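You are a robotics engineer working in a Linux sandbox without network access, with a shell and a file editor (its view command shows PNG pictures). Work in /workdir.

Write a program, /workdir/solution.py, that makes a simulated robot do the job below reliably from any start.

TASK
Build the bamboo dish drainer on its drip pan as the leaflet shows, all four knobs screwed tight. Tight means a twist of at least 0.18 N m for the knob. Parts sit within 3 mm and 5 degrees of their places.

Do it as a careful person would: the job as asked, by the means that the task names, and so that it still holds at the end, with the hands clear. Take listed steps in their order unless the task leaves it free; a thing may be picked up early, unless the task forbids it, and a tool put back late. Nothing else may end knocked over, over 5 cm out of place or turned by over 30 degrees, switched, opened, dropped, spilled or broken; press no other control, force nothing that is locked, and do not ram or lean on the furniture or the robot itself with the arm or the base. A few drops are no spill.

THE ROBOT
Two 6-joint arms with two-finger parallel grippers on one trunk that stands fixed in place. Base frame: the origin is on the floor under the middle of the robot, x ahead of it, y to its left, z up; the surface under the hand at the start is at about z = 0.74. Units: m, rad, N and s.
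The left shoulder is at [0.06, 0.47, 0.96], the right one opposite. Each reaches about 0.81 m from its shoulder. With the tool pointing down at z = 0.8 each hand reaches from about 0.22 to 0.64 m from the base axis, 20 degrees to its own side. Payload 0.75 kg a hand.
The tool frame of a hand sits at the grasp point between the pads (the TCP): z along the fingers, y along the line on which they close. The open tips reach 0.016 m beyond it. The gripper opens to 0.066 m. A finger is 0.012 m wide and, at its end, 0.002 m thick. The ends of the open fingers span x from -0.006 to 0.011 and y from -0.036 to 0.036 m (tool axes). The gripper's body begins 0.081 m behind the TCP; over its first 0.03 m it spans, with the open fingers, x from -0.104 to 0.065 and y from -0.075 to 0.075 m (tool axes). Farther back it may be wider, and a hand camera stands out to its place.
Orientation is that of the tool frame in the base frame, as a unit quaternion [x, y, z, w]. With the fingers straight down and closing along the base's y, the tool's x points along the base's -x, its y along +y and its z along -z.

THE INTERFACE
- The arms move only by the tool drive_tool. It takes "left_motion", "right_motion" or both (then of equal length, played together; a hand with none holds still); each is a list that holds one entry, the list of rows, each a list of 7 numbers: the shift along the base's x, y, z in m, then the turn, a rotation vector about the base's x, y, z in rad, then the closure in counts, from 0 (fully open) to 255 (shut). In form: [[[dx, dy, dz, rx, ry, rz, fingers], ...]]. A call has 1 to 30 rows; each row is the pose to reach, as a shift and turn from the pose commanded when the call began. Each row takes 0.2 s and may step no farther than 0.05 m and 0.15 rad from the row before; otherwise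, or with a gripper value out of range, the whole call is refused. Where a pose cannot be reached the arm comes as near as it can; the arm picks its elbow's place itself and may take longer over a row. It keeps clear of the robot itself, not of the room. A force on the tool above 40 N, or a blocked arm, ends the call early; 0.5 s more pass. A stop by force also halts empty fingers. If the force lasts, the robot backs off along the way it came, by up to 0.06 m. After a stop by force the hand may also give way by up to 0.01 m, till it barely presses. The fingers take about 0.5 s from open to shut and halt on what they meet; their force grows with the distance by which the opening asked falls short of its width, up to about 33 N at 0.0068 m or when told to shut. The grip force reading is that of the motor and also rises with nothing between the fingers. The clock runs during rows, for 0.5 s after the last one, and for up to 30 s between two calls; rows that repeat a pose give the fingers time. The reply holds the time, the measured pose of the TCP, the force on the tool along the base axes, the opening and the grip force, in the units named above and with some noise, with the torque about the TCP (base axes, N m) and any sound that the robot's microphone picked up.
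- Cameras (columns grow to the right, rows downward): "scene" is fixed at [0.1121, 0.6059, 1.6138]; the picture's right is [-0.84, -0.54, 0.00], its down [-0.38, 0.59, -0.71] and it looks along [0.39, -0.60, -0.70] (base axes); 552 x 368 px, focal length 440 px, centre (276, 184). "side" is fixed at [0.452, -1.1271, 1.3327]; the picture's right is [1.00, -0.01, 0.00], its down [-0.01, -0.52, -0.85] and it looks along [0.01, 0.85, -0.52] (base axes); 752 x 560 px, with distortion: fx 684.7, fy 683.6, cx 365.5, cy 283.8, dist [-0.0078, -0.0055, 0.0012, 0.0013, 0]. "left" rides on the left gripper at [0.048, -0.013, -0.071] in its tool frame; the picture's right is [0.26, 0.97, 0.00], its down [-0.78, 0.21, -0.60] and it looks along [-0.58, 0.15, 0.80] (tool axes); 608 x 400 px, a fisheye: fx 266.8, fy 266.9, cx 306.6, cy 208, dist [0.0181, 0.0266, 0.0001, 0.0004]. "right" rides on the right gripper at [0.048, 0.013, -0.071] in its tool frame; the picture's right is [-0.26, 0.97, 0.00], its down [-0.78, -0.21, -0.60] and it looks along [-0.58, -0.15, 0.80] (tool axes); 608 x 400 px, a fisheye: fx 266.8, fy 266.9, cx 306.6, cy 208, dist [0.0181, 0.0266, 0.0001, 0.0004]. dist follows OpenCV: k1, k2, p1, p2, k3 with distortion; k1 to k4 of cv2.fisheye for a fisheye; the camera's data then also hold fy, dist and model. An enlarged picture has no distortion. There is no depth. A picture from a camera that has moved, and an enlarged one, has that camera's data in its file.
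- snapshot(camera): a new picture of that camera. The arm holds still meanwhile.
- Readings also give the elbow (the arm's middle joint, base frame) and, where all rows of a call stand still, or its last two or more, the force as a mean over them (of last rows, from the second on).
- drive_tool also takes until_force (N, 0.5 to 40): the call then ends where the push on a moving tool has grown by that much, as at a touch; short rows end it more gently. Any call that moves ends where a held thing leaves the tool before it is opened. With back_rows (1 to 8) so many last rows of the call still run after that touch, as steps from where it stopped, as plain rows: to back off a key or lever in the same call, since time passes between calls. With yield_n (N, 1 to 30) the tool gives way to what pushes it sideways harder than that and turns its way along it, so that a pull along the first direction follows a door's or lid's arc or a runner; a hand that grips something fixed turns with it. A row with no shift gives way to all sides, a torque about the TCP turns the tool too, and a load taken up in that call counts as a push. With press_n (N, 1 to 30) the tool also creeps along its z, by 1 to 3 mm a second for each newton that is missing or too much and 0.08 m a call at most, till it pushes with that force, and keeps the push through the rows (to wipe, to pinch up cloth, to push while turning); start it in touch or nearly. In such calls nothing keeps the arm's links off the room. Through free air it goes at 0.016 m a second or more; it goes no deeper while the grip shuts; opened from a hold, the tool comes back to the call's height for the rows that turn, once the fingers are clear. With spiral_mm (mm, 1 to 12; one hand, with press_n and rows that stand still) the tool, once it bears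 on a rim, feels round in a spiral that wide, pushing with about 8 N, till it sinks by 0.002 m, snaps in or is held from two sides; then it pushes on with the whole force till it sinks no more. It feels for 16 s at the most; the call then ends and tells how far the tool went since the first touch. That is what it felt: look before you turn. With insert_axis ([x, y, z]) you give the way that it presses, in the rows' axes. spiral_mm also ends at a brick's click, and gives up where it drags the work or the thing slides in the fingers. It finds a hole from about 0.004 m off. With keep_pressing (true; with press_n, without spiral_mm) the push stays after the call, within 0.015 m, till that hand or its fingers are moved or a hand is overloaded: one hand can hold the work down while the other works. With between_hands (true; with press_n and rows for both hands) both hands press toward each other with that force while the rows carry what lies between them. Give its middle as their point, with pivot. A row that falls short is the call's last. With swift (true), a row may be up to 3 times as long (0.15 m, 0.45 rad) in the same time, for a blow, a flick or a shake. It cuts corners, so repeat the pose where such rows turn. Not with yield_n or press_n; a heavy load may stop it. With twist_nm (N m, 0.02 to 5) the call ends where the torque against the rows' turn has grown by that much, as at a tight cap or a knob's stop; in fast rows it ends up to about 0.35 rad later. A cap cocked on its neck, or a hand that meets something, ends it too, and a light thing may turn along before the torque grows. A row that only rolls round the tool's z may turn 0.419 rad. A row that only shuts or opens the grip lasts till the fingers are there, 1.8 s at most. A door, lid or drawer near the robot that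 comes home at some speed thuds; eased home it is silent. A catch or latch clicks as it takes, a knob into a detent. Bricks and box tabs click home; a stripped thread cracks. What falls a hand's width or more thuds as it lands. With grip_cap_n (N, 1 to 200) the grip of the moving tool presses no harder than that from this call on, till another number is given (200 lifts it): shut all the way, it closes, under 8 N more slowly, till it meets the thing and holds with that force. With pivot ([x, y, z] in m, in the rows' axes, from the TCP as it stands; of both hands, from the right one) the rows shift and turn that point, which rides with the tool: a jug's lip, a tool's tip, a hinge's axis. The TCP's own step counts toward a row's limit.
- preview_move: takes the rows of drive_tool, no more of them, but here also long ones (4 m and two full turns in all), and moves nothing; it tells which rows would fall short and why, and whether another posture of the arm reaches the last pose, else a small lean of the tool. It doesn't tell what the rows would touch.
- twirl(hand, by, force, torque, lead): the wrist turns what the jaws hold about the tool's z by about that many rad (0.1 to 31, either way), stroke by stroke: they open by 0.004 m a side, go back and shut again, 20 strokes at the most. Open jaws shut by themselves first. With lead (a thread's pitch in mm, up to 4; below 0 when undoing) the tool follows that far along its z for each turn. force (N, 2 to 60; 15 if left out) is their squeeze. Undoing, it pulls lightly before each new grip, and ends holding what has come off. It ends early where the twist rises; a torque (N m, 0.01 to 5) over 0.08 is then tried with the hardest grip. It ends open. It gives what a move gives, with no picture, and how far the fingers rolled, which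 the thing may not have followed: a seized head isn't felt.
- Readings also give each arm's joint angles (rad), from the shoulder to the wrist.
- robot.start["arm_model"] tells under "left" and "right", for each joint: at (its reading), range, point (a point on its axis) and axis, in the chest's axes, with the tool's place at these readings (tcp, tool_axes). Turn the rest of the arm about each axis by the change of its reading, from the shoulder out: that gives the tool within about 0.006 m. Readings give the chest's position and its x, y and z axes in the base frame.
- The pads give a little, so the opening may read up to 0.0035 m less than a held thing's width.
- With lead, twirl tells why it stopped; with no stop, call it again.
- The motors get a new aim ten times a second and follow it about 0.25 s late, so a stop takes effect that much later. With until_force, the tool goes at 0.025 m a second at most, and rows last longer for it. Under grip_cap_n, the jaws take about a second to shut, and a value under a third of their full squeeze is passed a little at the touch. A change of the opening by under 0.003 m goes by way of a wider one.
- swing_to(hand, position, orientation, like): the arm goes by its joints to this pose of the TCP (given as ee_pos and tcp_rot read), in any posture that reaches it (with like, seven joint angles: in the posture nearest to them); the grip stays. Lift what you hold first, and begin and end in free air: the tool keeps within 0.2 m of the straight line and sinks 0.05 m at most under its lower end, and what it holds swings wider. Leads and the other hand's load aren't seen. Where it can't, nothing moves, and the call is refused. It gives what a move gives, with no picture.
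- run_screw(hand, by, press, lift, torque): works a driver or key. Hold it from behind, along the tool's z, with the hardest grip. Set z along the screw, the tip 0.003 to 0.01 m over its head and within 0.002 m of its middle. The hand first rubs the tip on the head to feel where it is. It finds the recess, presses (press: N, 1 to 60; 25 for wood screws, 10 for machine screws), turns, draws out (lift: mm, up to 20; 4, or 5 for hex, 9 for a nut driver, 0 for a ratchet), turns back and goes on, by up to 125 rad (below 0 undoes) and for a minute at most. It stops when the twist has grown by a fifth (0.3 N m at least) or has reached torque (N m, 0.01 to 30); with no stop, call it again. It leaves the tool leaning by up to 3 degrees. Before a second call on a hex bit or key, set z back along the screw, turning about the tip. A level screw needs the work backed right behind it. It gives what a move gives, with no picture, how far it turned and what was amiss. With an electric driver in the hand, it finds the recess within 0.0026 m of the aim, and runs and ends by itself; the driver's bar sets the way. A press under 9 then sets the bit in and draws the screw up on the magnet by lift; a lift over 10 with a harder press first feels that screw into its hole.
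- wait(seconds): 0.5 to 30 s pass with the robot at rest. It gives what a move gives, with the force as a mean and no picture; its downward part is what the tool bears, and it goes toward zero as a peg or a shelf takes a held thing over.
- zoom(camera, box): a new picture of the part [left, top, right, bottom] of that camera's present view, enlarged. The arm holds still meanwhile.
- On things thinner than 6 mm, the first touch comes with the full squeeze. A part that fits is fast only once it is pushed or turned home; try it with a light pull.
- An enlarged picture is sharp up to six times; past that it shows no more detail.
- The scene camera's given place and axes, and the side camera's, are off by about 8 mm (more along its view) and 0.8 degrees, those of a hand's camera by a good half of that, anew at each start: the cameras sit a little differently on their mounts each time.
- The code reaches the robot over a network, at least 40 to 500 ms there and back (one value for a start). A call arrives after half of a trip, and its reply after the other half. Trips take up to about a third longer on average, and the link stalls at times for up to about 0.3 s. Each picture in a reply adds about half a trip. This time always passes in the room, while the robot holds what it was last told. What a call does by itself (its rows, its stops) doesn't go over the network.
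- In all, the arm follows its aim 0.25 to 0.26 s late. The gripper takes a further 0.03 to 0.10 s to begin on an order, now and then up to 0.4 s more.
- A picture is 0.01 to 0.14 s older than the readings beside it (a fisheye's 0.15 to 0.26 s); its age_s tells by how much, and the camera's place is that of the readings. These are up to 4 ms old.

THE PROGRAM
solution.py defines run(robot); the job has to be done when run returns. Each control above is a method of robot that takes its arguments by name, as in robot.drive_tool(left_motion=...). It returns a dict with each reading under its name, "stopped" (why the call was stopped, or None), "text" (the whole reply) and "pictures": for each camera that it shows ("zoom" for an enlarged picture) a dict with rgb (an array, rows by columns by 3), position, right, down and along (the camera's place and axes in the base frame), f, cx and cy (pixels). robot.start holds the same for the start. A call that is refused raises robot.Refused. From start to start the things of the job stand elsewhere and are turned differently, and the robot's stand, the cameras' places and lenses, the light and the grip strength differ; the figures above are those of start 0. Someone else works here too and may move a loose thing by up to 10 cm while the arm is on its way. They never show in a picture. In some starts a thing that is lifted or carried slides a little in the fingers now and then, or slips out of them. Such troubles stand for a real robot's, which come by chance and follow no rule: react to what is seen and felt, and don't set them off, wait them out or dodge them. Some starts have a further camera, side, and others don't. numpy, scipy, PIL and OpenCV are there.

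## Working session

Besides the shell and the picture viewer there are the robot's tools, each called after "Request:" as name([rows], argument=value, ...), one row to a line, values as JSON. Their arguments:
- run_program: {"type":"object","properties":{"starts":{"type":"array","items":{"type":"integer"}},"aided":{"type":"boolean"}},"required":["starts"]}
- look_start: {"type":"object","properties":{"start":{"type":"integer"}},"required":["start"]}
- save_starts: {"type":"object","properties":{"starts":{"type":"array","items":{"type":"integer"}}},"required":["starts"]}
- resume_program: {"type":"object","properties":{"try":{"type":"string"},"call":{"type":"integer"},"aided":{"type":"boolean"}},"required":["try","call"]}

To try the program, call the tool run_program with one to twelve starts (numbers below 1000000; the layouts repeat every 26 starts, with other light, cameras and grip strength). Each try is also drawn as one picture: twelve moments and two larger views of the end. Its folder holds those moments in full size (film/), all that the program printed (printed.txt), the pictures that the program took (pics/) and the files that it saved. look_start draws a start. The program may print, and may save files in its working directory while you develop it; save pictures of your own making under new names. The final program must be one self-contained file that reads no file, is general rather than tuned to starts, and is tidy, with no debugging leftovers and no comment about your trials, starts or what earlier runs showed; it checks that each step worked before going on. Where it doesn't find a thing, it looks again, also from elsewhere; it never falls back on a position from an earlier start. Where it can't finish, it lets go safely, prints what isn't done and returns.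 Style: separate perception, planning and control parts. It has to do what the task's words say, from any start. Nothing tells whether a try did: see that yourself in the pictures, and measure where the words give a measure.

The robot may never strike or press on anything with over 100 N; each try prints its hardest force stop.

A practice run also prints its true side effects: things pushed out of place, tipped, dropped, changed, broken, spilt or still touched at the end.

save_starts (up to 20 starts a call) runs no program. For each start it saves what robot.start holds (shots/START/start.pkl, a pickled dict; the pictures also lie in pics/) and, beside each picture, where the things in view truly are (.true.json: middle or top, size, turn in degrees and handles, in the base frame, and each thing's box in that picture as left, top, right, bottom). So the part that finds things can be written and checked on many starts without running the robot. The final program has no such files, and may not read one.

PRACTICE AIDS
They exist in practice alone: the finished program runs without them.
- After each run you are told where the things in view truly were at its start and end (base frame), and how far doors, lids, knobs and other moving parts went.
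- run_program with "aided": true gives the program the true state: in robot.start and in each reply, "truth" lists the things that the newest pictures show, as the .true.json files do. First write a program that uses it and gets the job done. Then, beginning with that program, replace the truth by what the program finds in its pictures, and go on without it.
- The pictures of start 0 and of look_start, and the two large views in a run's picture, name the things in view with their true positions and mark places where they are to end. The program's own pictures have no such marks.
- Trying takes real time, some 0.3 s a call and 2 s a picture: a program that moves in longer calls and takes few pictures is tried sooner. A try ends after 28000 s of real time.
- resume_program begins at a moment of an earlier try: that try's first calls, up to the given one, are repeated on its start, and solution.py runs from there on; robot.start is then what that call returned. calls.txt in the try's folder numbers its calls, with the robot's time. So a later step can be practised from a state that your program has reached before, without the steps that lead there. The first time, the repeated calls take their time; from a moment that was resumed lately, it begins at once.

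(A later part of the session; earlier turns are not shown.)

```bash
cd /workdir && cat src/a_geometry.py src/b_kit.py src/c_kinematics.py
```

```text
"""Builds the bamboo dish drainer on its drip pan with a two-armed robot.

The file has these parts: geometry, the kit, the robot's kinematics, perception
(pictures to poses), planning (poses to grasps and places), control (the arms) and the job.
Lengths are in metres, angles in radians, poses are 4 x 4 matrices.
"""
import itertools
from dataclasses import dataclass, field

import cv2
import numpy as np
from scipy.spatial import ConvexHull
from scipy.spatial.transform import Rotation

# ======================================================================================
# Geometry
# ======================================================================================

X, Y, Z = np.eye(3)
MM = 0.001
TABLE = 0.74


def rotation(vector):
    return Rotation.from_rotvec(vector).as_matrix()


def rotation_vector(matrix):
    return Rotation.from_matrix(matrix).as_rotvec()


def length(vectors):
    return np.linalg.norm(vectors, axis=-1)


def unit(vectors):
    return vectors / np.maximum(length(vectors), 1e-12)[..., None]


def wrap(angle, period=2 * np.pi):
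    return (angle + period / 2) % period - period / 2


def pose(axes=np.eye(3), place=(0.0, 0.0, 0.0)):
    """One pose, or a stack of poses where the arguments are stacks."""
    axes, place = np.asarray(axes), np.asarray(place)
    result = np.zeros(np.broadcast_shapes(axes.shape[:-2], place.shape[:-1]) + (4, 4))
    result[..., :3, :3], result[..., :3, 3], result[..., 3, 3] = axes, place, 1.0
    return result


def shift(vector):
    return pose(place=vector)


def turn(axis, angle):
    return pose(rotation(np.multiply.outer(angle, axis)))


def inverse(frame):
    back = np.swapaxes(frame[..., :3, :3], -1, -2)
    return pose(back, -(back @ frame[..., :3, 3:])[..., 0])


def transform(frame, points):
    """Points under one pose; a list of points under a stack of poses gives a stack of lists."""
    moved = np.asarray(points) @ np.swapaxes(frame[..., :3, :3], -1, -2)
    return moved + (frame[:3, 3] if frame.ndim == 2 else frame[..., None, :3, 3])


def small_pose(twist):
    return pose(rotation(twist[3:]), twist[:3])


def difference(goal, start):
    """The shift and the rotation vector, in base axes, that lead from start to goal."""
    return np.r_[goal[:3, 3] - start[:3, 3], rotation_vector(goal[:3, :3] @ start[:3, :3].T)]


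def displaced(frame, step):
    return pose(rotation(step[3:]) @ frame[:3, :3], frame[:3, 3] + step[:3])


def adjoint(frame):
    """Carries a twist (shift, turn) from a frame's own axes to its parent's."""
    axes = frame[:3, :3]
    result = np.zeros((6, 6))
    result[:3, :3] = result[3:, 3:] = axes
    x, y, z = frame[:3, 3]
    result[:3, 3:] = np.array([[0, -z, y], [z, 0, -x], [-y, x, 0]]) @ axes
    return result


def heading(frame):
    return np.arctan2(frame[..., 1, 0], frame[..., 0, 0])


def flat_pose(x, y, yaw, z=TABLE):
    x, y, yaw, z = np.broadcast_arrays(x, y, yaw, z)
    axes = rotation(np.outer(yaw.ravel(), Z)).reshape(yaw.shape + (3, 3))
    return pose(axes, np.stack([x, y, z], -1))


def aligning(source, target):
    """The least rotation that turns one direction into another."""
    return Rotation.align_vectors([target], [source])[0].as_matrix()


class Solid:
    """A convex solid of one material, given by its corners in millimetres."""

    def __init__(self, corners, material):
        self.corners = np.array(corners, float) * MM
        self.material = material
        self.low, self.high = self.corners.min(0), self.corners.max(0)
        self.middle = self.corners.mean(0)
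        self.radius = length(self.corners - self.middle).max()
        hull = ConvexHull(self.corners)
        planes = hull.equations
        face, corner = np.nonzero(hull.neighbors > np.arange(len(planes))[:, None])
        other = hull.neighbors[face, corner]
        sharp = (planes[face, :3] * planes[other, :3]).sum(1) < 1 - 1e-7
        ends = [hull.simplices[face, (corner + k) % 3] for k in (1, 2)]
        self.edges = self.corners[np.stack(ends, 1)[sharp]]
        self.edge_planes = np.stack([planes[face], planes[other]], 1)[sharp]
        self.planes = planes[np.unique(planes.round(6), axis=0, return_index=True)[1]]


def box(xs, ys, zs):
    return list(itertools.product(xs, ys, zs))


def lathe(profile, x=0.0, y=0.0, sides=24):
    """Corners of a round solid with the given (radius, height) profile."""
    swell = 2 / (1 + np.cos(np.pi / sides))
    return [(x + swell * r * np.cos(a), y + swell * r * np.sin(a), z)
            for r, z in profile for a in np.arange(sides) * 2 * np.pi / sides]


def rounded_rectangle(half_x, half_y, radius, z):
    return [(sx * (half_x - radius + radius * np.cos(a)), sy * (half_y - radius + radius * np.sin(a)), z)
            for sx in (-1, 1) for sy in (-1, 1) for a in np.linspace(0, np.pi / 2, 5)]
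# ======================================================================================
# The kit. A part's frame lies under its middle, x along its length, z up as built.
# ======================================================================================

SOCKET_X, SOCKET_Y = 115.0, 85.0
PAN_FLOOR = 2.0
POST_TOP, STUD_TOP, BAR_TOP = 87.5, 113.0, 45.0
SLAT_PITCH, SLAT_NOTCH = 30.0, 5.0
RAIL_TOP, TENON = 14.0, 13.0
LONG_PEG_HOLES = (-78.0, -26.0, 26.0, 78.0)
SHORT_PEG_HOLES = (-65.0, 0.0, 65.0)


class Kind:
    """A kind of part: its solids, and the rolls about its x axis in which it can lie."""

    def __init__(self, name, solids, rolls=(0,), is_round=False):
        self.name, self.solids, self.is_round = name, solids, is_round
        self.material = solids[0].material
        self.corners = np.vstack([solid.corners for solid in solids])
        self.low, self.high = self.corners.min(0), self.corners.max(0)
        self.middle = (self.low + self.high) / 2
        self.bounds = np.array(box(*zip(self.low, self.high)))
        self.rests = []
        for roll in rolls:
            rolled = turn(X, np.radians(roll)) @ shift(-solids[0].middle)
            self.rests.append(shift(-Z * transform(rolled, self.corners)[:, 2].min()) @ rolled)


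def pan_solids():
    tray = rounded_rectangle(129, 99, 2, 0) + rounded_rectangle(139.2, 109.2, 13, 12.7)
    return [Solid(tray, "steel")] + [
        Solid(lathe([(15, 3), (15, 24.5), (13.5, 26)], x, y), "steel")
        for x in (-SOCKET_X, SOCKET_X) for y in (-SOCKET_Y, SOCKET_Y)]


def frame_solids():
    solids = [Solid(box((-76, 76), (-6, 6), (31.5, BAR_TOP)), "bamboo")]
    for x in (-SOCKET_Y, SOCKET_Y):
        solids.append(Solid(lathe([(9, 0), (10, 1), (10, POST_TOP)], x), "bamboo"))
        solids.append(Solid(lathe([(2.75, POST_TOP), (2.75, STUD_TOP - 1), (1.8, STUD_TOP)], x, sides=12), "bamboo"))
    for k in range(-3, 3):
        low, high = max(k * SLAT_PITCH + 6.6, -76), min((k + 1) * SLAT_PITCH - 6.6, 76)
        tooth = box((low, high), (-6, 6), (BAR_TOP, 50.8)) + box((low + 1.5, high - 1.5), (-5, 5), (52.3,))
        solids.append(Solid(tooth, "bamboo"))
    return solids


def slat_solids():
    spans = ((-133, -121.6), (-108.4, 108.4), (121.6, 133))
    return [Solid(box((-133, 133), (-6, 6), (SLAT_NOTCH, 15.3)) + box((-132.3, 132.3), (-5.3, 5.3), (16,)), "bamboo")] + [
        Solid(box((low, high), (-6, 6), (1.5, SLAT_NOTCH)) + box((low + 1.5, high - 1.5), (-5, 5), (0,)), "bamboo")
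        for low, high in spans]


def rail_solids(peg_holes):
    holes = [(x, 4.0) for x in peg_holes] + [(-SOCKET_X, 3.4), (SOCKET_X, 3.4)]
    return [Solid(box((-133, 133), (-11, 11), (0, RAIL_TOP)), "rail")] + [
        Solid(lathe([(r, z - 0.02), (r, z + 0.02)], x, sides=16), "hole") for x, r in holes for z in (0, RAIL_TOP)]


def peg_solids(height):
    return [Solid(lathe([(6.5, TENON), (6.5, height - 12), (3, height)]), "bamboo"),
            Solid(lathe([(3, 0), (3.9, 1), (3.9, TENON)], sides=16), "bamboo")]


PAN = Kind("drip pan", pan_solids())
BLOCK = Kind("peg block", [Solid(box((-85, 85), (-40, 40), (0, 20)), "block")])
FRAME = Kind("end frame", frame_solids(), (90,))
SLAT = Kind("slat", slat_solids(), (0, 90, 180))
LONG_RAIL = Kind("four-peg rail", rail_solids(LONG_PEG_HOLES), (0, 90))
SHORT_RAIL = Kind("three-peg rail", rail_solids(SHORT_PEG_HOLES), (0, 90))
KNOB = Kind("knob", [Solid(lathe([(13.9, 0), (13.9, 12), (11.8, 15)]), "knob")], (0, 90), is_round=True)
LONG_PEG = Kind("long peg", peg_solids(113), (90,), is_round=True)
SHORT_PEG = Kind("short peg", peg_solids(78), (90,), is_round=True)
RAILS, PEGS = (LONG_RAIL, SHORT_RAIL), (LONG_PEG, SHORT_PEG)

LOOSE_KINDS = [PAN, BLOCK, LONG_RAIL, SHORT_RAIL] + 2 * [FRAME] + 5 * [SLAT] + 4 * [KNOB]
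PEGS_IN_BLOCK = ([(LONG_PEG, shift(np.array([x, 21, 7]) * MM)) for x in (-63, -21, 21, 63)]
                 + [(SHORT_PEG, shift(np.array([x, -21, 7]) * MM)) for x in (-42, 0, 42)])
# ======================================================================================
# The robot's kinematics
# ======================================================================================

UPPER_ARM, FOREARM, WRIST_TO_TOOL = np.array([0.06, 0.0, 0.3]), 0.3, 0.1997
FINGER_TIP, FINGER_MIDDLE, FULL_OPENING = 0.016, 0.0025, 0.066
JOINT_LOW = np.array([-2.0, -1.2, 0.5, -1.9, 0.3, -2.9])
JOINT_HIGH = np.array([2.0, 1.17, 2.7, 1.9, 2.1, 2.9])
CAMERA_MOUNTS = {
    "left": pose(rotation([-0.5438, -0.4183, 1.2639]), [0.0479, -0.0127, -0.0715]),
    "right": pose(rotation([-0.4479, -0.5825, 1.7596]), [0.0480, 0.0127, -0.0708]),
}
FINGER = Solid(box((-2, 7), (0, 2), (16,)) + box((-25, 30), (3, 24), (-42,)) + box((-17, 22), (4, 25), (-75,)), "robot")
HAND = [Solid(corners, "robot") for corners in (
    box((-20, 22), (-75, 75), (-97, -74)), box((20, 65), (-24, 24), (-96, -73)),
    box((-118, -40), (-25, 25), (-138, -95)), box((-40, 25), (-27, 27), (-222, -86)))]
LINK = Solid(box((-28, 28), (-32, 32), (-20, 320)), "robot")


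class Linkage:
    """An arm's geometry, with the errors of its readings as far as they have been learnt.

    The errors are six joint offsets, a twist of the shoulder and a twist of the camera's mount.
    """

    SPREAD = np.r_[0.015, 0.02, 0.02, 0.04, 0.04, 0.06, [0.004] * 3, 0.004, 0.004, 1e-4, [0.005] * 3, [0.006] * 3]

    def __init__(self, name, shoulder):
        self.name, self.shoulder = name, np.array(shoulder)
        self.side = np.sign(shoulder[1])
        self.errors = np.zeros(18)
        self.slots = None
        self.joints, self.gap = np.zeros(6), FULL_OPENING

    @staticmethod
    def chain(base, joints):
        """The frames of the six joints and of the tool."""
        turns = rotation(np.array([Z, Y, Y, Z, Y, Z, Z]) * np.r_[joints, 0][:, None])
        links = pose(turns, [0 * Z, 0 * Z, UPPER_ARM, FOREARM * Z, 0 * Z, 0 * Z, WRIST_TO_TOOL * Z])
        return np.array(list(itertools.accumulate(links, np.matmul, initial=base))[1:])

    @staticmethod
    def axes(frames):
        return frames[np.arange(6), :3, [2, 1, 1, 2, 1, 2]]

    @staticmethod
    def angles(base, tools):
        """Joint angles, elbow up, for a tool pose or a stack of them; beyond reach the elbow is straight."""
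        local = inverse(base) @ tools
        wrist = local[..., :3, 3] - WRIST_TO_TOOL * local[..., :3, 2]
        upper, crook = length(UPPER_ARM), np.arctan2(UPPER_ARM[0], UPPER_ARM[2])
        bend = np.arccos(np.clip((length(wrist) ** 2 - upper ** 2 - FOREARM ** 2) / (2 * upper * FOREARM), -1, 1))
        waist = np.arctan2(wrist[..., 1], wrist[..., 0])
        lean = (np.arctan2(length(wrist[..., :2]), wrist[..., 2])
                - np.arctan2(FOREARM * np.sin(bend), upper + FOREARM * np.cos(bend)))
        cw, sw, cp, sp = np.cos(waist), np.sin(waist), np.cos(lean + bend), np.sin(lean + bend)
        forearm = np.stack([cw * cp, sw * cp, -sp, -sw, cw, 0 * cw, cw * sp, sw * sp, cp], -1)
        m = forearm.reshape(waist.shape + (3, 3)) @ local[..., :3, :3]
        return np.stack([waist, lean - crook, bend + crook, np.arctan2(m[..., 1, 2], m[..., 0, 2]),
                         np.arccos(np.clip(m[..., 2, 2], -1, 1)), np.arctan2(m[..., 2, 1], -m[..., 2, 0])], -1)

    def read_pose(self, joints):
        """The tool pose as the robot itself reckons it."""
        return self.chain(shift(self.shoulder), joints)[-1]

    def read_joints(self, tool):
        return self.angles(shift(self.shoulder), tool)

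    def base(self):
        return shift(self.shoulder) @ small_pose(self.errors[6:12])

    def mount(self):
        return CAMERA_MOUNTS[self.name] @ small_pose(self.errors[12:])

    def frames(self, joints=None):
        return self.chain(self.base(), (self.joints if joints is None else joints) + self.errors[:6])

    def pose(self, joints=None):
        """The true tool pose."""
        return self.frames(joints)[-1]

    def solve(self, tools):
        """The joint readings at which the tool truly has these poses."""
        return self.angles(self.base(), tools) - self.errors[:6]

    def slack(self, tools):
        """How far the joints stay within their working range; below zero a pose is out of reach."""
        joints = self.solve(tools)
        return np.minimum(joints - JOINT_LOW, JOINT_HIGH - joints).min(-1)

    def jacobian(self, joints):
        frames = self.frames(joints)
        axes = self.axes(frames)
        return np.vstack([np.cross(axes, frames[-1, :3, 3] - frames[:6, :3, 3]).T, axes.T])

    def twists(self, size, joints=None):
        """How the tool moves, as a twist in the base frame, with each of the estimator's unknowns."""
        frames = self.frames(joints)
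        axes = self.axes(frames)
        result = np.zeros((6, size))
        result[:, self.slots[:6]] = np.vstack([np.cross(frames[:6, :3, 3], axes).T, axes.T])
        result[:, self.slots[6:12]] = adjoint(self.base())
        return result

    def solids(self, joints, gap, fingers_only=False):
        """The arm as a list of (solid, pose)."""
        frames = self.frames(joints)
        finger = shift(Y * gap / 2)
        mirror = shift(2 * FINGER_MIDDLE * X) @ turn(Z, np.pi)
        result = [(FINGER, frames[-1] @ finger), (FINGER, frames[-1] @ mirror @ finger)]
        if not fingers_only:
            result += [(solid, frames[-1]) for solid in HAND] + [(LINK, frames[2]), (LINK, frames[1])]
        return result
```

```bash
cd /workdir && head -c 29000 src/d_perception.py
```

```text
# ======================================================================================
# Perception: colours
# ======================================================================================

# Colours are (lightness, red - green, green - blue) in a picture scaled so that the table
# has TABLE_RGB. Each material has a few shades, each followed by its spread.
TABLE_RGB = np.array([130.0, 112.0, 94.0])
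PALETTE = {
    "table": [(135, 19, 18, 22, 4, 4), (100, 17, 17, 18, 4, 4), (62, 12, 13, 16, 3.5, 4)],
    "bamboo": [(195, 35, 62, 35, 8, 9), (135, 31, 56, 30, 6, 9), (80, 24, 48, 22, 6, 9), (180, 10, 52, 30, 12, 9)],
    "rail": [(120, 42, 26, 24, 6, 7), (88, 44, 36, 20, 7, 8), (48, 30, 28, 14, 6, 7)],
    "knob": [(80, 23, 14, 14, 3.5, 4.5), (50, 24, 17, 14, 3.5, 5), (27, 18, 14, 10, 3.5, 5)],
    "block": [(148, 53, 49, 25, 6, 7), (80, 40, 48, 20, 5, 7)],
    "steel": [(170, 0, -3, 40, 6, 8), (95, 0, 2, 28, 5, 6)],
    "hole": [(24, 18, 11, 14, 5, 5), (55, 27, 18, 14, 5, 6)],
    "robot": [(12, 1, 2, 12, 3, 5), (22, 6, 9, 10, 3, 4)],
}
MATERIALS = list(PALETTE)
SHADES = np.array([shade for shades in PALETTE.values() for shade in shades], np.float32)
FIRST_SHADES = np.cumsum([0] + [len(shades) for shades in PALETTE.values()])[:-1]
TYPICAL = np.array([(110, 18, 18), (140, 32, 56), (100, 44, 30), (50, 24, 17), (140, 53, 49), (120, 1, 1),
                    (35, 20, 14), (15, 1, 3)], np.float32)
CONTRAST_SCALE = np.array([40, 7, 8], np.float32)
FEATURES = np.array([[0.5, 0.5, 0], [1, -1, 0], [0, 1, -1]])
ROBOT = MATERIALS.index("robot")


def likeness(colours):
    """For a list of colours, how well each material fits, from 0 to 1."""
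    weights = SHADES[:, 3:] ** -2
    misfit = (colours ** 2 @ weights.T - 2 * colours @ (SHADES[:, :3] * weights).T
              + (SHADES[:, :3] ** 2 * weights).sum(1))
    return (1 + np.minimum.reduceat(misfit, FIRST_SHADES, axis=1) / 6) ** -4


def sample(image, pixels):
    """Bilinear samples of an image at a two-dimensional array of pixels."""
    return cv2.remap(image, pixels.astype(np.float32), None, cv2.INTER_LINEAR, borderMode=cv2.BORDER_REPLICATE)


def table_colour(views):
    """The commonest bright colour where these views meet the table's plane."""
    colours = []
    for view in views:
        pixels = np.mgrid[6:view.size[0]:16, 6:view.size[1]:16].reshape(2, -1).T
        camera = view.pose()
        rays = view.rays(pixels, camera)
        points = camera[:3, 3] + rays * (TABLE - camera[2, 3]) / np.minimum(rays[:, 2:], -1e-6)
        pixels = pixels[(abs(points[:, 0] - 0.56) < 0.22) & (abs(points[:, 1]) < 0.6)]
        colours.append(view.rgb[pixels[:, 1], pixels[:, 0]])
    colours = np.vstack(colours)
    keys = np.log(colours + 4) @ FEATURES.T / (0.3, 0.025, 0.03)
    bright = keys[:, 0] > np.percentile(keys[:, 0], 90) - 3.5
    colours, keys = colours[bright], keys[bright]
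    seeds = keys[::len(keys) // 200 + 1]
    apart = length(keys - seeds[:, None])
    return np.median(colours[apart[np.exp(-apart ** 2 / 2).sum(1).argmax()] < 2], axis=0)


# ======================================================================================
# Perception: outlines in one picture
# ======================================================================================

class View:
    """An enlarged, hence undistorted, picture from a hand's camera."""

    PLAY = np.r_[[0.0003] * 3, [0.001] * 3]

    def __init__(self, picture, linkage, other):
        self.linkage, self.gap = linkage, linkage.gap
        self.other, self.other_posture = other, (other.joints.copy(), other.gap)
        left, _, right = np.linalg.svd(np.array([picture["right"], picture["down"], picture["along"]]).T)
        camera = pose(left @ right, picture["position"])
        self.joints = linkage.read_joints(camera @ inverse(CAMERA_MOUNTS[linkage.name]))
        self.focal, self.centre = picture["f"], np.array([picture["cx"], picture["cy"]]) - 0.5
        self.rgb = cv2.GaussianBlur(np.asarray(picture["rgb"], np.float32), (0, 0), 0.7)
        self.size = np.array(self.rgb.shape[1::-1])
        self.colours = None
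        self.play = np.zeros(6)

    def balance(self, table_rgb):
        self.colours = cv2.transform(self.rgb, FEATURES * (TABLE_RGB / table_rgb))
        self.rgb = None

    def pose(self):
        return self.linkage.pose(self.joints) @ small_pose(self.play) @ self.linkage.mount()

    def project(self, points, camera):
        """Pixels and depths of points in the base frame."""
        local = transform(inverse(camera), points)
        return self.focal * local[..., :2] / np.maximum(local[..., 2:], 1e-3) + self.centre, local[..., 2]

    def rays(self, pixels, camera):
        return np.c_[(pixels - self.centre) / self.focal, np.ones(len(pixels))] @ camera[:3, :3].T

    def contains(self, pixels, margin=4):
        return ((pixels > margin) & (pixels < self.size - 1 - margin)).all(-1)

    def robot_solids(self):
        return self.linkage.solids(self.joints, self.gap, True) + self.other.solids(*self.other_posture)


def cast(solids, eye, rays):
    """The depth and the material at which each ray first meets one of the (solid, pose) pairs."""
    depth, material = np.full(len(rays), np.inf), np.zeros(len(rays), int)
    directions = unit(rays)
    for solid, frame in solids:
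        towards = transform(frame, solid.middle) - eye
        spare = towards @ towards - solid.radius ** 2
        near = np.flatnonzero(directions @ towards > np.sqrt(spare)) if spare > 0 else np.arange(len(rays))
        if not len(near):
            continue
        normals = solid.planes[:, :3] @ frame[:3, :3].T
        rate = normals @ rays[near].T + 1e-12
        reach = -(normals @ (eye - frame[:3, 3]) + solid.planes[:, 3])[:, None] / rate
        enter = np.where(rate < 0, reach, -np.inf).max(0)
        hit = (enter > 0) & (enter < np.where(rate > 0, reach, np.inf).min(0)) & (enter < depth[near])
        depth[near[hit]], material[near[hit]] = enter[hit], MATERIALS.index(solid.material)
    return depth, material


def silhouette(solid, eye, spacing):
    """Points on a solid's outline, spacing radians apart as seen from the eye, with outward normals."""
    sides = solid.edge_planes[..., :3] @ eye + solid.edge_planes[..., 3]
    edges = solid.edges[sides[:, 0] * sides[:, 1] < 0]
    first, second = unit(edges[:, 0] - eye), unit(edges[:, 1] - eye)
    spans = length(first - second) / spacing
    ends = np.cumsum(spans)
    marks = np.arange(0.5, spans.sum())
    edge = np.searchsorted(ends, marks)
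    share = ((ends[edge] - marks) / spans[edge])[:, None]
    weights = np.stack([share, 1 - share], 1) / length(edges[edge] - eye)[..., None]
    normals = unit(np.cross(first[edge], second[edge]))
    return (edges[edge] * weights).sum(1) / weights.sum(1), -normals * np.sign(normals @ (solid.middle - eye))[:, None]


class Outline:
    """Points where the outlines of parts should show in a view, and the edges found near them."""

    def __init__(self, view, parts, scenery):
        self.view, self.parts = view, parts
        camera = view.pose()
        eye = camera[:3, 3]
        rows = [np.zeros((0, 8))]
        for index, part in enumerate(parts):
            frame = part.pose()
            pixels, depth = view.project(transform(frame, part.kind.bounds), camera)
            if (depth < 0.02).all() or (pixels.max(0) < 0).any() or (pixels.min(0) > view.size).any():
                continue
            for solid in part.kind.solids:
                spacing = (2.5 if solid.radius < 0.02 else 5.0) / view.focal
                points, normals = silhouette(solid, transform(inverse(frame), eye), spacing)
                tags = np.full((len(points), 2), (index, MATERIALS.index(solid.material)))
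                rows.append(np.hstack([points, normals, tags]))
        self.rows = np.vstack(rows)
        self.locate()
        self.keep((self.depth > 0.02) & view.contains(self.pixels))
        probes = np.vstack([self.pixels - 1.5 * self.normals, self.pixels + 2.5 * self.normals])
        depths, materials = cast(scenery + view.robot_solids(), eye, view.rays(probes, camera))
        (inner_depth, outer_depth), (inner, outer) = depths.reshape(2, -1), materials.reshape(2, -1)
        self.rows = np.c_[self.rows, outer]
        self.keep((inner == self.inside) & (abs(inner_depth - self.depth) < 0.012)
                  & (outer != inner) & (outer != ROBOT) & (outer_depth > self.depth - 0.006))
        self.edges = self.strength = self.hidden = self.matched = None

    def keep(self, chosen):
        self.rows = self.rows[chosen]
        self.locate()

    def locate(self):
        """Projects the points by the present estimate; levers tell how a twist moves them across the outline."""
        camera = self.view.pose()
        self.owner, self.inside = self.rows[:, 6].astype(int), self.rows[:, 7].astype(int)
        frames = np.array([part.pose() for part in self.parts]).reshape(-1, 4, 4)[self.owner]
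        points = (frames[:, :3, :3] @ self.rows[:, :3, None])[..., 0] + frames[:, :3, 3]
        self.normals = unit((frames[:, :3, :3] @ self.rows[:, 3:6, None])[..., 0] @ camera[:3, :2])
        self.pixels, self.depth = self.view.project(points, camera)
        slope = ((self.pixels - self.view.centre) * self.normals).sum(1)
        gradient = np.c_[self.normals * self.view.focal, -slope] @ camera[:3, :3].T / self.depth[:, None]
        self.levers = np.c_[gradient, np.cross(points, gradient)]
        self.groups = [(self.parts[index], np.flatnonzero(self.owner == index)) for index in np.unique(self.owner)]

    def search(self, reach):
        """Finds, up to reach pixels across the outline, the three best edges of the right colours."""
        steps = np.arange(-int(reach.max()) - 4, int(reach.max()) + 5.0)
        lines = self.pixels[:, None] + steps[:, None] * self.normals[:, None]
        along = self.normals[:, None, ::-1] * (1.5, -1.5)
        colours = sum(sample(self.view.colours, lines + k * along) for k in (-1, 0, 1)) / 3
        outside = self.rows[:, 8].astype(int)
        contrast = TYPICAL[self.inside] - TYPICAL[outside]
        key = contrast / CONTRAST_SCALE ** 2
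        signal = (colours @ (key / (key * contrast).sum(1)[:, None])[..., None])[..., 0]
        slope = signal[:, :-2] - signal[:, 2:]
        before, here, after = slope[:, 2:-4], slope[:, 3:-3], slope[:, 4:-2]
        drop = (signal[:, 1:-7] + signal[:, 2:-6] - signal[:, 6:-2] - signal[:, 7:-1]) / 2
        row, column = np.nonzero((here >= before) & (here > after) & (drop > 0.22) & (here > 0.1)
                                 & (abs(steps[4:-4]) <= reach[:, None]) & self.view.contains(lines[:, 4:-4], 2))
        rivals = np.tile(np.isin(MATERIALS, ("table", "steel", "robot", "bamboo")), (len(row), 1))
        count = np.arange(len(row))
        rivals[count, outside[row]], rivals[count, self.inside[row]] = True, False
        shares = []
        for first in (1, 6):
            fits = likeness((colours[row, column + first] + colours[row, column + first + 1]) / 2)
            own = fits[count, self.inside[row]]
            shares.append(own / (own + (fits * rivals).max(1) + 1e-4))
        strength = np.zeros(here.shape)
        strength[row, column] = (np.minimum(drop[row, column] / 0.7, 1) * shares[0] * (1 - shares[1])
                                 * (fits.argmax(1) != ROBOT))
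        offsets = steps[4:-4] + 0.5 * (before - after) / np.minimum(before - 2 * here + after, -1e-6)
        best = np.argsort(-strength / (1 + (steps[4:-4] / reach[:, None]) ** 2), axis=1)[:, :3]
        self.strength = np.take_along_axis(strength * (strength > 0.2), best, 1)
        self.edges = self.pixels[:, None] + np.take_along_axis(offsets, best, 1)[..., None] * self.normals[:, None]
        beside = colours[:, len(steps) // 2 + np.array([-2, 3])].reshape(-1, 3)
        self.hidden = (likeness(beside).argmax(1) == ROBOT).reshape(-1, 2).any(1)

    def noise(self):
        """The pixels by which an edge may miss a rightly placed outline."""
        return np.hypot(0.5, 0.00025 * self.view.focal / self.depth)

    def residuals(self, scale):
        """For each point, the way to its likeliest edge in pixels, and a weight that discounts strays."""
        offsets = ((self.edges - self.pixels[:, None]) * self.normals[:, None]).sum(2)
        weights = self.strength / (1 + (offsets / scale[:, None]) ** 2) ** 2
        chosen = np.arange(len(offsets)), weights.argmax(1)
        self.matched = (self.strength[chosen] > 0) & (abs(offsets[chosen]) < 3 * self.noise())
        return offsets[chosen], weights[chosen]


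@dataclass
class Evidence:
    """How many outline points of a part should have shown, and the share that did."""
    points: int = 0
    share: float = 0.0

    @property
    def confirms(self):
        return self.points >= 12 and self.share >= 0.5

    @property
    def refutes(self):
        return self.points >= 12 and self.share < 0.3


def weigh_evidence(part, outlines):
    """The few points that alone fix a direction, such as a slat's ends, count for more."""
    rows = [np.c_[outline.levers[group, :3], outline.matched[group]][~outline.hidden[group]]
            for outline in outlines for owner, group in outline.groups if owner is part]
    rows = np.vstack(rows + [np.zeros((0, 4))])
    if not len(rows):
        return Evidence()
    ways, matched = unit(rows[:, :3]), rows[:, 3]
    weights = (ways @ np.linalg.inv(ways.T @ ways / len(ways) + 0.1 * np.eye(3)) * ways).sum(1)
    return Evidence(len(rows), np.average(matched, weights=weights))


# ======================================================================================
# Perception: the estimate of the whole scene
# ======================================================================================

class Part:
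    """A thing of the kit. It rides on its parent: the pan, the block, a hand, or None for the table."""

    def __init__(self, kind, parent=None, local=None):
        self.kind, self.parent, self.local = kind, parent, local
        self.slots = None

    def __str__(self):
        return self.kind.name

    def root(self):
        return self.parent.root() if isinstance(self.parent, Part) else self

    @property
    def located(self):
        return self.local is not None and self.root().local is not None

    def pose(self):
        return self.local if self.parent is None else self.parent.pose() @ self.local

    def middle(self):
        return transform(self.pose(), self.kind.middle)

    def twists(self, size):
        result = np.zeros((6, size)) if self.parent is None else self.parent.twists(size)
        result[:, self.slots] = adjoint(self.pose())
        return result


def lying(shift_spread, turn_spread):
    """The spread of a part that lies flat on something level."""
    return np.array([shift_spread, shift_spread, 0.0001, 0.0007, 0.0007, turn_spread])


class Scene:
    """A Kalman filter over the arms' errors and the parts' poses, fed with outlines."""

    def __init__(self, linkages):
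        self.linkages = linkages
        self.parts = [Part(kind) for kind in LOOSE_KINDS]
        self.pan, self.block = self.parts[:2]
        self.parts += [Part(kind, self.block, local) for kind, local in PEGS_IN_BLOCK]
        size = 0
        for thing in self.linkages + self.parts:
            count = 6 if isinstance(thing, Part) else 18
            thing.slots, size = np.arange(size, size + count), size + count
        self.covariance = np.zeros((size, size))
        self.start_afresh()

    def start_afresh(self):
        """Keeps the estimate, but forgets how well it is known."""
        self.covariance[:] = 0
        for linkage in self.linkages:
            self.covariance[linkage.slots, linkage.slots] = Linkage.SPREAD ** 2
        for part in self.parts:
            if part.parent is self.block:
                self.covariance[part.slots, part.slots] = np.array([3e-4, 3e-4, 2e-4, 0.01, 0.01, 0]) ** 2
            elif part.located:
                self.loosen(part, lying(0.02, 0.1))

    def located(self):
        return [part for part in self.parts if part.located]

    def group(self, root):
        return [part for part in self.parts if part.root() is root and part.local is not None]

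    def solids(self, without=()):
        frames = {part: part.pose() for part in self.located() if part not in without}
        return [(solid, frame) for part, frame in frames.items() for solid in part.kind.solids]

    def save(self):
        return (self.covariance.copy(), [linkage.errors.copy() for linkage in self.linkages],
                [(part.parent, part.local) for part in self.parts])

    def restore(self, saved):
        self.covariance = saved[0].copy()
        for linkage, errors in zip(self.linkages, saved[1]):
            linkage.errors = errors.copy()
        for part, (parent, local) in zip(self.parts, saved[2]):
            part.parent, part.local = parent, local

    def put(self, part, parent, frame, spread, about=None):
        """Takes a part to be at this pose in the base frame, give or take the spread."""
        part.parent = parent
        part.local = frame if parent is None else inverse(parent.pose()) @ frame
        self.covariance[part.slots, :] = self.covariance[:, part.slots] = 0
        self.loosen(part, spread, about)

    def loosen(self, part, spread, about=None):
        """Allows that a part has moved by the spread: a twist in the frame about, or in base axes."""
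        about = shift(part.middle()) if about is None else about
        carry = adjoint(inverse(part.pose()) @ about) * spread
        self.covariance[np.ix_(part.slots, part.slots)] += carry @ carry.T

    def lose(self, part):
        part.parent = part.local = None

    def doubt(self, part, points, other=None):
        """The greatest standard deviation of a part's points, relative to another thing or the table."""
        size = len(self.covariance)
        twists = part.twists(size) - (0 if other is None else other.twists(size))
        moves = [adjoint(shift(-point))[:3] @ twists for point in transform(part.pose(), points)]
        return max(np.sqrt(np.linalg.eigvalsh(move @ self.covariance @ move.T)[-1]) for move in moves)

    def relative_twists(self, outline, play_slots, size):
        """How each part of an outline moves against the camera with each unknown."""
        view = outline.view
        camera = view.linkage.twists(size, view.joints)
        camera[:, play_slots] = adjoint(view.linkage.pose(view.joints))
        camera[:, view.linkage.slots[12:]] = adjoint(view.pose())
        return [part.twists(size) - camera for part, _ in outline.groups]

    def correct(self, step, views, play_slots):
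        for linkage in self.linkages:
            linkage.errors = linkage.errors + step[linkage.slots]
        for part in self.located():
            part.local = part.local @ small_pose(step[part.slots])
        for view, slots in zip(views, play_slots):
            view.play = view.play + step[slots]

    def fit(self, views, parts, reaches=(40, 8), offset=None):
        """Fits the estimate to the edges in the views and returns each part's evidence.

        Each round looks for edges as far off as the estimate is in doubt, within its reach in
        pixels. The offset is how far the estimate already lies from the prior's mean.
        """
        known = len(self.covariance)
        size = known + 6 * len(views)
        play_slots = np.arange(known, size).reshape(-1, 6)
        prior = np.diag(np.r_[np.zeros(known), np.tile(View.PLAY ** 2, len(views))])
        prior[:known, :known] = self.covariance
        total = np.r_[np.zeros(known) if offset is None else offset, np.zeros(size - known)]
        for view in views:
            view.play = np.zeros(6)
        for limit in reaches:
            scenery = self.solids()
            batches = []
            for view, slots in zip(views, play_slots):
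                outline = Outline(view, parts, scenery)
                if not outline.groups:
                    continue
                twists = self.relative_twists(outline, slots, size)
                reach = np.zeros(len(outline.rows))
                for (_, group), twist in zip(outline.groups, twists):
                    levers = outline.levers[group]
                    reach[group] = 3 * np.sqrt(abs((levers @ (twist @ prior @ twist.T) * levers).sum(1)))
                reach = np.minimum(reach + 4 * outline.noise() + 1, limit)
                outline.search(reach)
                batches.append((outline, twists, reach))
            for narrowing in (1.0, 0.6, 0.35, 0.2, 0.1, 0.05) if limit > 8 else (0.5, 0.25, 0.1):
                information, pull = np.zeros((size, size)), np.zeros(size)
                for outline, twists, reach in batches:
                    noise = outline.noise()
                    offsets, weights = outline.residuals(np.maximum(narrowing * reach, 2 * noise))
                    blocks = []
                    for (_, group), twist in zip(outline.groups, twists):
                        levers = outline.levers[group]
                        weighted = levers.T * weights[group] / noise[group] ** 2 / (1 + len(group) / 40)
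                        blocks.append(weighted @ levers @ twist)
                        pull += twist.T @ (weighted @ offsets[group])
                    information += np.vstack(twists).T @ np.vstack(blocks)
                system = np.eye(size) + prior @ information
                step = np.linalg.solve(system, prior @ pull - total)
                total += step
                self.correct(step, views, play_slots)
                for outline, _, _ in batches:
                    outline.locate()
        posterior = np.linalg.solve(system, prior)[:known, :known]
        self.covariance = (posterior + posterior.T) / 2
        outlines = [outline for outline, _, _ in batches]
        for outline in outlines:
            outline.residuals(2 * outline.noise())
        TRACE("fit", outlines)
        return {part: weigh_evidence(part, outlines) for part in parts}

    def observe(self, views, parts=None, **options):
        """Like fit, but a part that the views don't bear out has no say in the estimate."""
        parts = self.located() if parts is None else parts
        saved = self.save()
        evidence = self.fit(views, parts, **options)
        sound = [part for part in parts if evidence[part].share >= 0.4 or not evidence[part].points]
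        if len(sound) < len(parts):
            self.restore(saved)
            evidence.update(self.fit(views, sound, **options))
        return evidence


# ======================================================================================
# Perception: finding parts
# ======================================================================================

class Chart:
    """What the views show just above the table, as seen from above: a share for each material."""

    CELL = 0.002
    LOW, HIGH = np.array([0.0, -1.1]), np.array([1.1, 0.9])

    def __init__(self, views, masked=(), height=0.008):
        xs, ys = (np.arange(low, high, self.CELL, dtype=np.float32) for low, high in zip(self.LOW, self.HIGH))
        self.shape = len(xs), len(ys)
        sums = np.zeros((len(xs) * len(ys), len(MATERIALS)), np.float32)
        for view in views:
            camera = view.pose()
            lens = np.array([[view.focal, 0, view.centre[0]], [0, view.focal, view.centre[1]], Z])
            corner = np.r_[self.LOW, TABLE + height] - camera[:3, 3]
            warp = lens @ camera[:3, :3].T @ np.stack([Y * self.CELL, X * self.CELL, corner], 1)
            colours, free = (cv2.warpPerspective(image, warp, self.shape[::-1], flags=cv2.WARP_INVERSE_MAP | 1)
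                             for image in (view.colours, self.unmasked(view, camera, [*masked, *view.robot_solids()])))
            dx, dy = xs[:, None] - camera[0, 3], ys - camera[1, 3]
            steep = corner[2] ** 2 / (dx ** 2 + dy ** 2 + corner[2] ** 2)
            ahead = dx * camera[0, 2] + dy * camera[1, 2] + corner[2] * camera[2, 2] > 0
            cells = np.flatnonzero((free > 0) & ahead & (steep > 0.25))
            fits = likeness(colours.reshape(-1, 3)[cells]) ** 3 + 1e-30
            fits[:, MATERIALS.index("hole")] = 0
            fits *= (steep.ravel()[cells] ** 2 / fits.sum(1))[:, None]
            fits[:, ROBOT] = 0
            sums[cells] += fits
        self.seen = sums.sum(1) > 0.04
        self.shares = sums / np.maximum(sums.sum(1), 0.04)[:, None]

    @staticmethod
    def unmasked(view, camera, masked):
        free = np.ones(view.size[::-1], np.uint8)
        for solid, frame in masked:
            points = np.linspace(solid.edges[:, 0], solid.edges[:, 1], 12 if solid.material == "robot" else 2)
            pixels, depth = view.project(transform(frame, points), camera)
            if (depth > 0.01).sum() > 2:
                cv2.fillConvexPoly(free, cv2.convexHull(pixels[depth > 0.01].round().astype(np.int32)), 0)
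        return cv2.erode(free, np.ones((3, 3)))

    def layer(self, materials, unseen):
        shares = self.shares[:, [MATERIALS.index(material) for material in materials]].sum(1)
        return np.where(self.seen, shares, np.float32(unseen)).reshape(self.shape)

    @classmethod
    def stencil(cls, kind, rest):
        """Cells, from a lying part's middle, that it covers and that lie just around it."""
        mask = np.zeros((200, 200), np.uint8)
        for solid in kind.solids:
            cells = transform(rest, solid.corners)[:, 1::-1] / cls.CELL + 100
            cv2.fillConvexPoly(mask, cv2.convexHull(cells.round().astype(np.int32)), 1)
        inner = cv2.erode(mask, np.ones((3, 3))) > cv2.erode(mask, np.ones((15, 15)))
        ring = cv2.dilate(mask, np.ones((11, 11))) > cv2.dilate(mask, np.ones((7, 7)))
        cells = [np.argwhere(area) - 100 for area in (inner, ring)]
        return [np.random.default_rng(0).permutation(area)[:80] for area in cells]

    def candidates(self, kind, rest, materials, count, least):
        """The likeliest (score, pose) pairs of a part that lies in this rest."""
        layer = self.layer(materials, 0.3)
        inner, ring = self.stencil(kind, rest)
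        margin = int(length(ring).max()) + 3
        core = min(int((kind.high - kind.low)[:2].min() / self.CELL / 2), 25)
        seeds = np.argwhere(cv2.blur(layer, (core, core))[margin:-margin:2, margin:-margin:2] > 0.5) * 2 + margin
        if not len(seeds):
            return []
        yaws = np.linspace(0, 2 * np.pi, 2 * margin, endpoint=False)
        flat, stride = layer.ravel(), np.array([self.shape[1], 1])
        turns = turn(Z, yaws)[:, :2, :2].transpose(0, 2, 1)
        inner, ring = ((cells @ turns).round().astype(int) @ stride for cells in (inner, ring))
        starts = seeds @ stride
        rough = sum(flat[starts[:, None] + inner[:, k]] - flat[starts[:, None] + ring[:, k]] for k in range(10))
        seed, yaw = np.unravel_index(np.argsort(-rough, axis=None)[:8000], rough.shape)
        scores = (flat[starts[seed, None] + inner[yaw]].mean(1) - flat[starts[seed, None] + ring[yaw]].mean(1))
        places = self.LOW + seeds[seed] * self.CELL
        extent = abs(transform(rest, kind.corners)[:, :2]).max(0) + 0.008
        found = []
        while len(found) < count and scores.max() > least:
            best = scores.argmax()
            frame = flat_pose(*places[best], yaws[yaw[best]])
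            found.append((scores[best], frame))
            scores[(abs((places - places[best]) @ frame[:2, :2]) < extent).all(1)] = 0
        return found


def rail_kind(frame, views):
    """Which of the two rails has its peg holes where the views are darker."""
    lightness = np.zeros(2)
    for view in views:
        for index, holes in enumerate((LONG_PEG_HOLES, SHORT_PEG_HOLES)):
            pixels, _ = view.project(transform(frame, [np.array([x, 0, RAIL_TOP]) * MM for x in holes]), view.pose())
            colours = sample(view.colours, pixels[None])[0]
            shown = view.contains(pixels) & (likeness(colours).argmax(1) != ROBOT)
            lightness[index] += (colours[shown, 0] - 65).sum()
    return RAILS[lightness.argmin()]


def try_pose(scene, part, frame, views):
    """How well the views bear out a part near this pose, and the pose that fits them best."""
    saved = scene.save()
    scene.put(part, None, frame, lying(0.004, 0.04))
    evidence = scene.fit(views, scene.group(part), (10, 4))
    frame = part.pose()
    plausible = evidence[part].confirms and (part.kind not in RAILS or rail_kind(frame, views) is part.kind)
    scene.restore(saved)
    return np.mean([item.share for item in evidence.values() if item.points >= 12]) if plausible else 0.0, frame


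def best_views(views, point, count):
    """The views that show a point from most nearly above."""
    rated = []
    for view in views:
        camera = view.pose()
        pixel, depth = view.project(point, camera)
        ray = (point - cam
```

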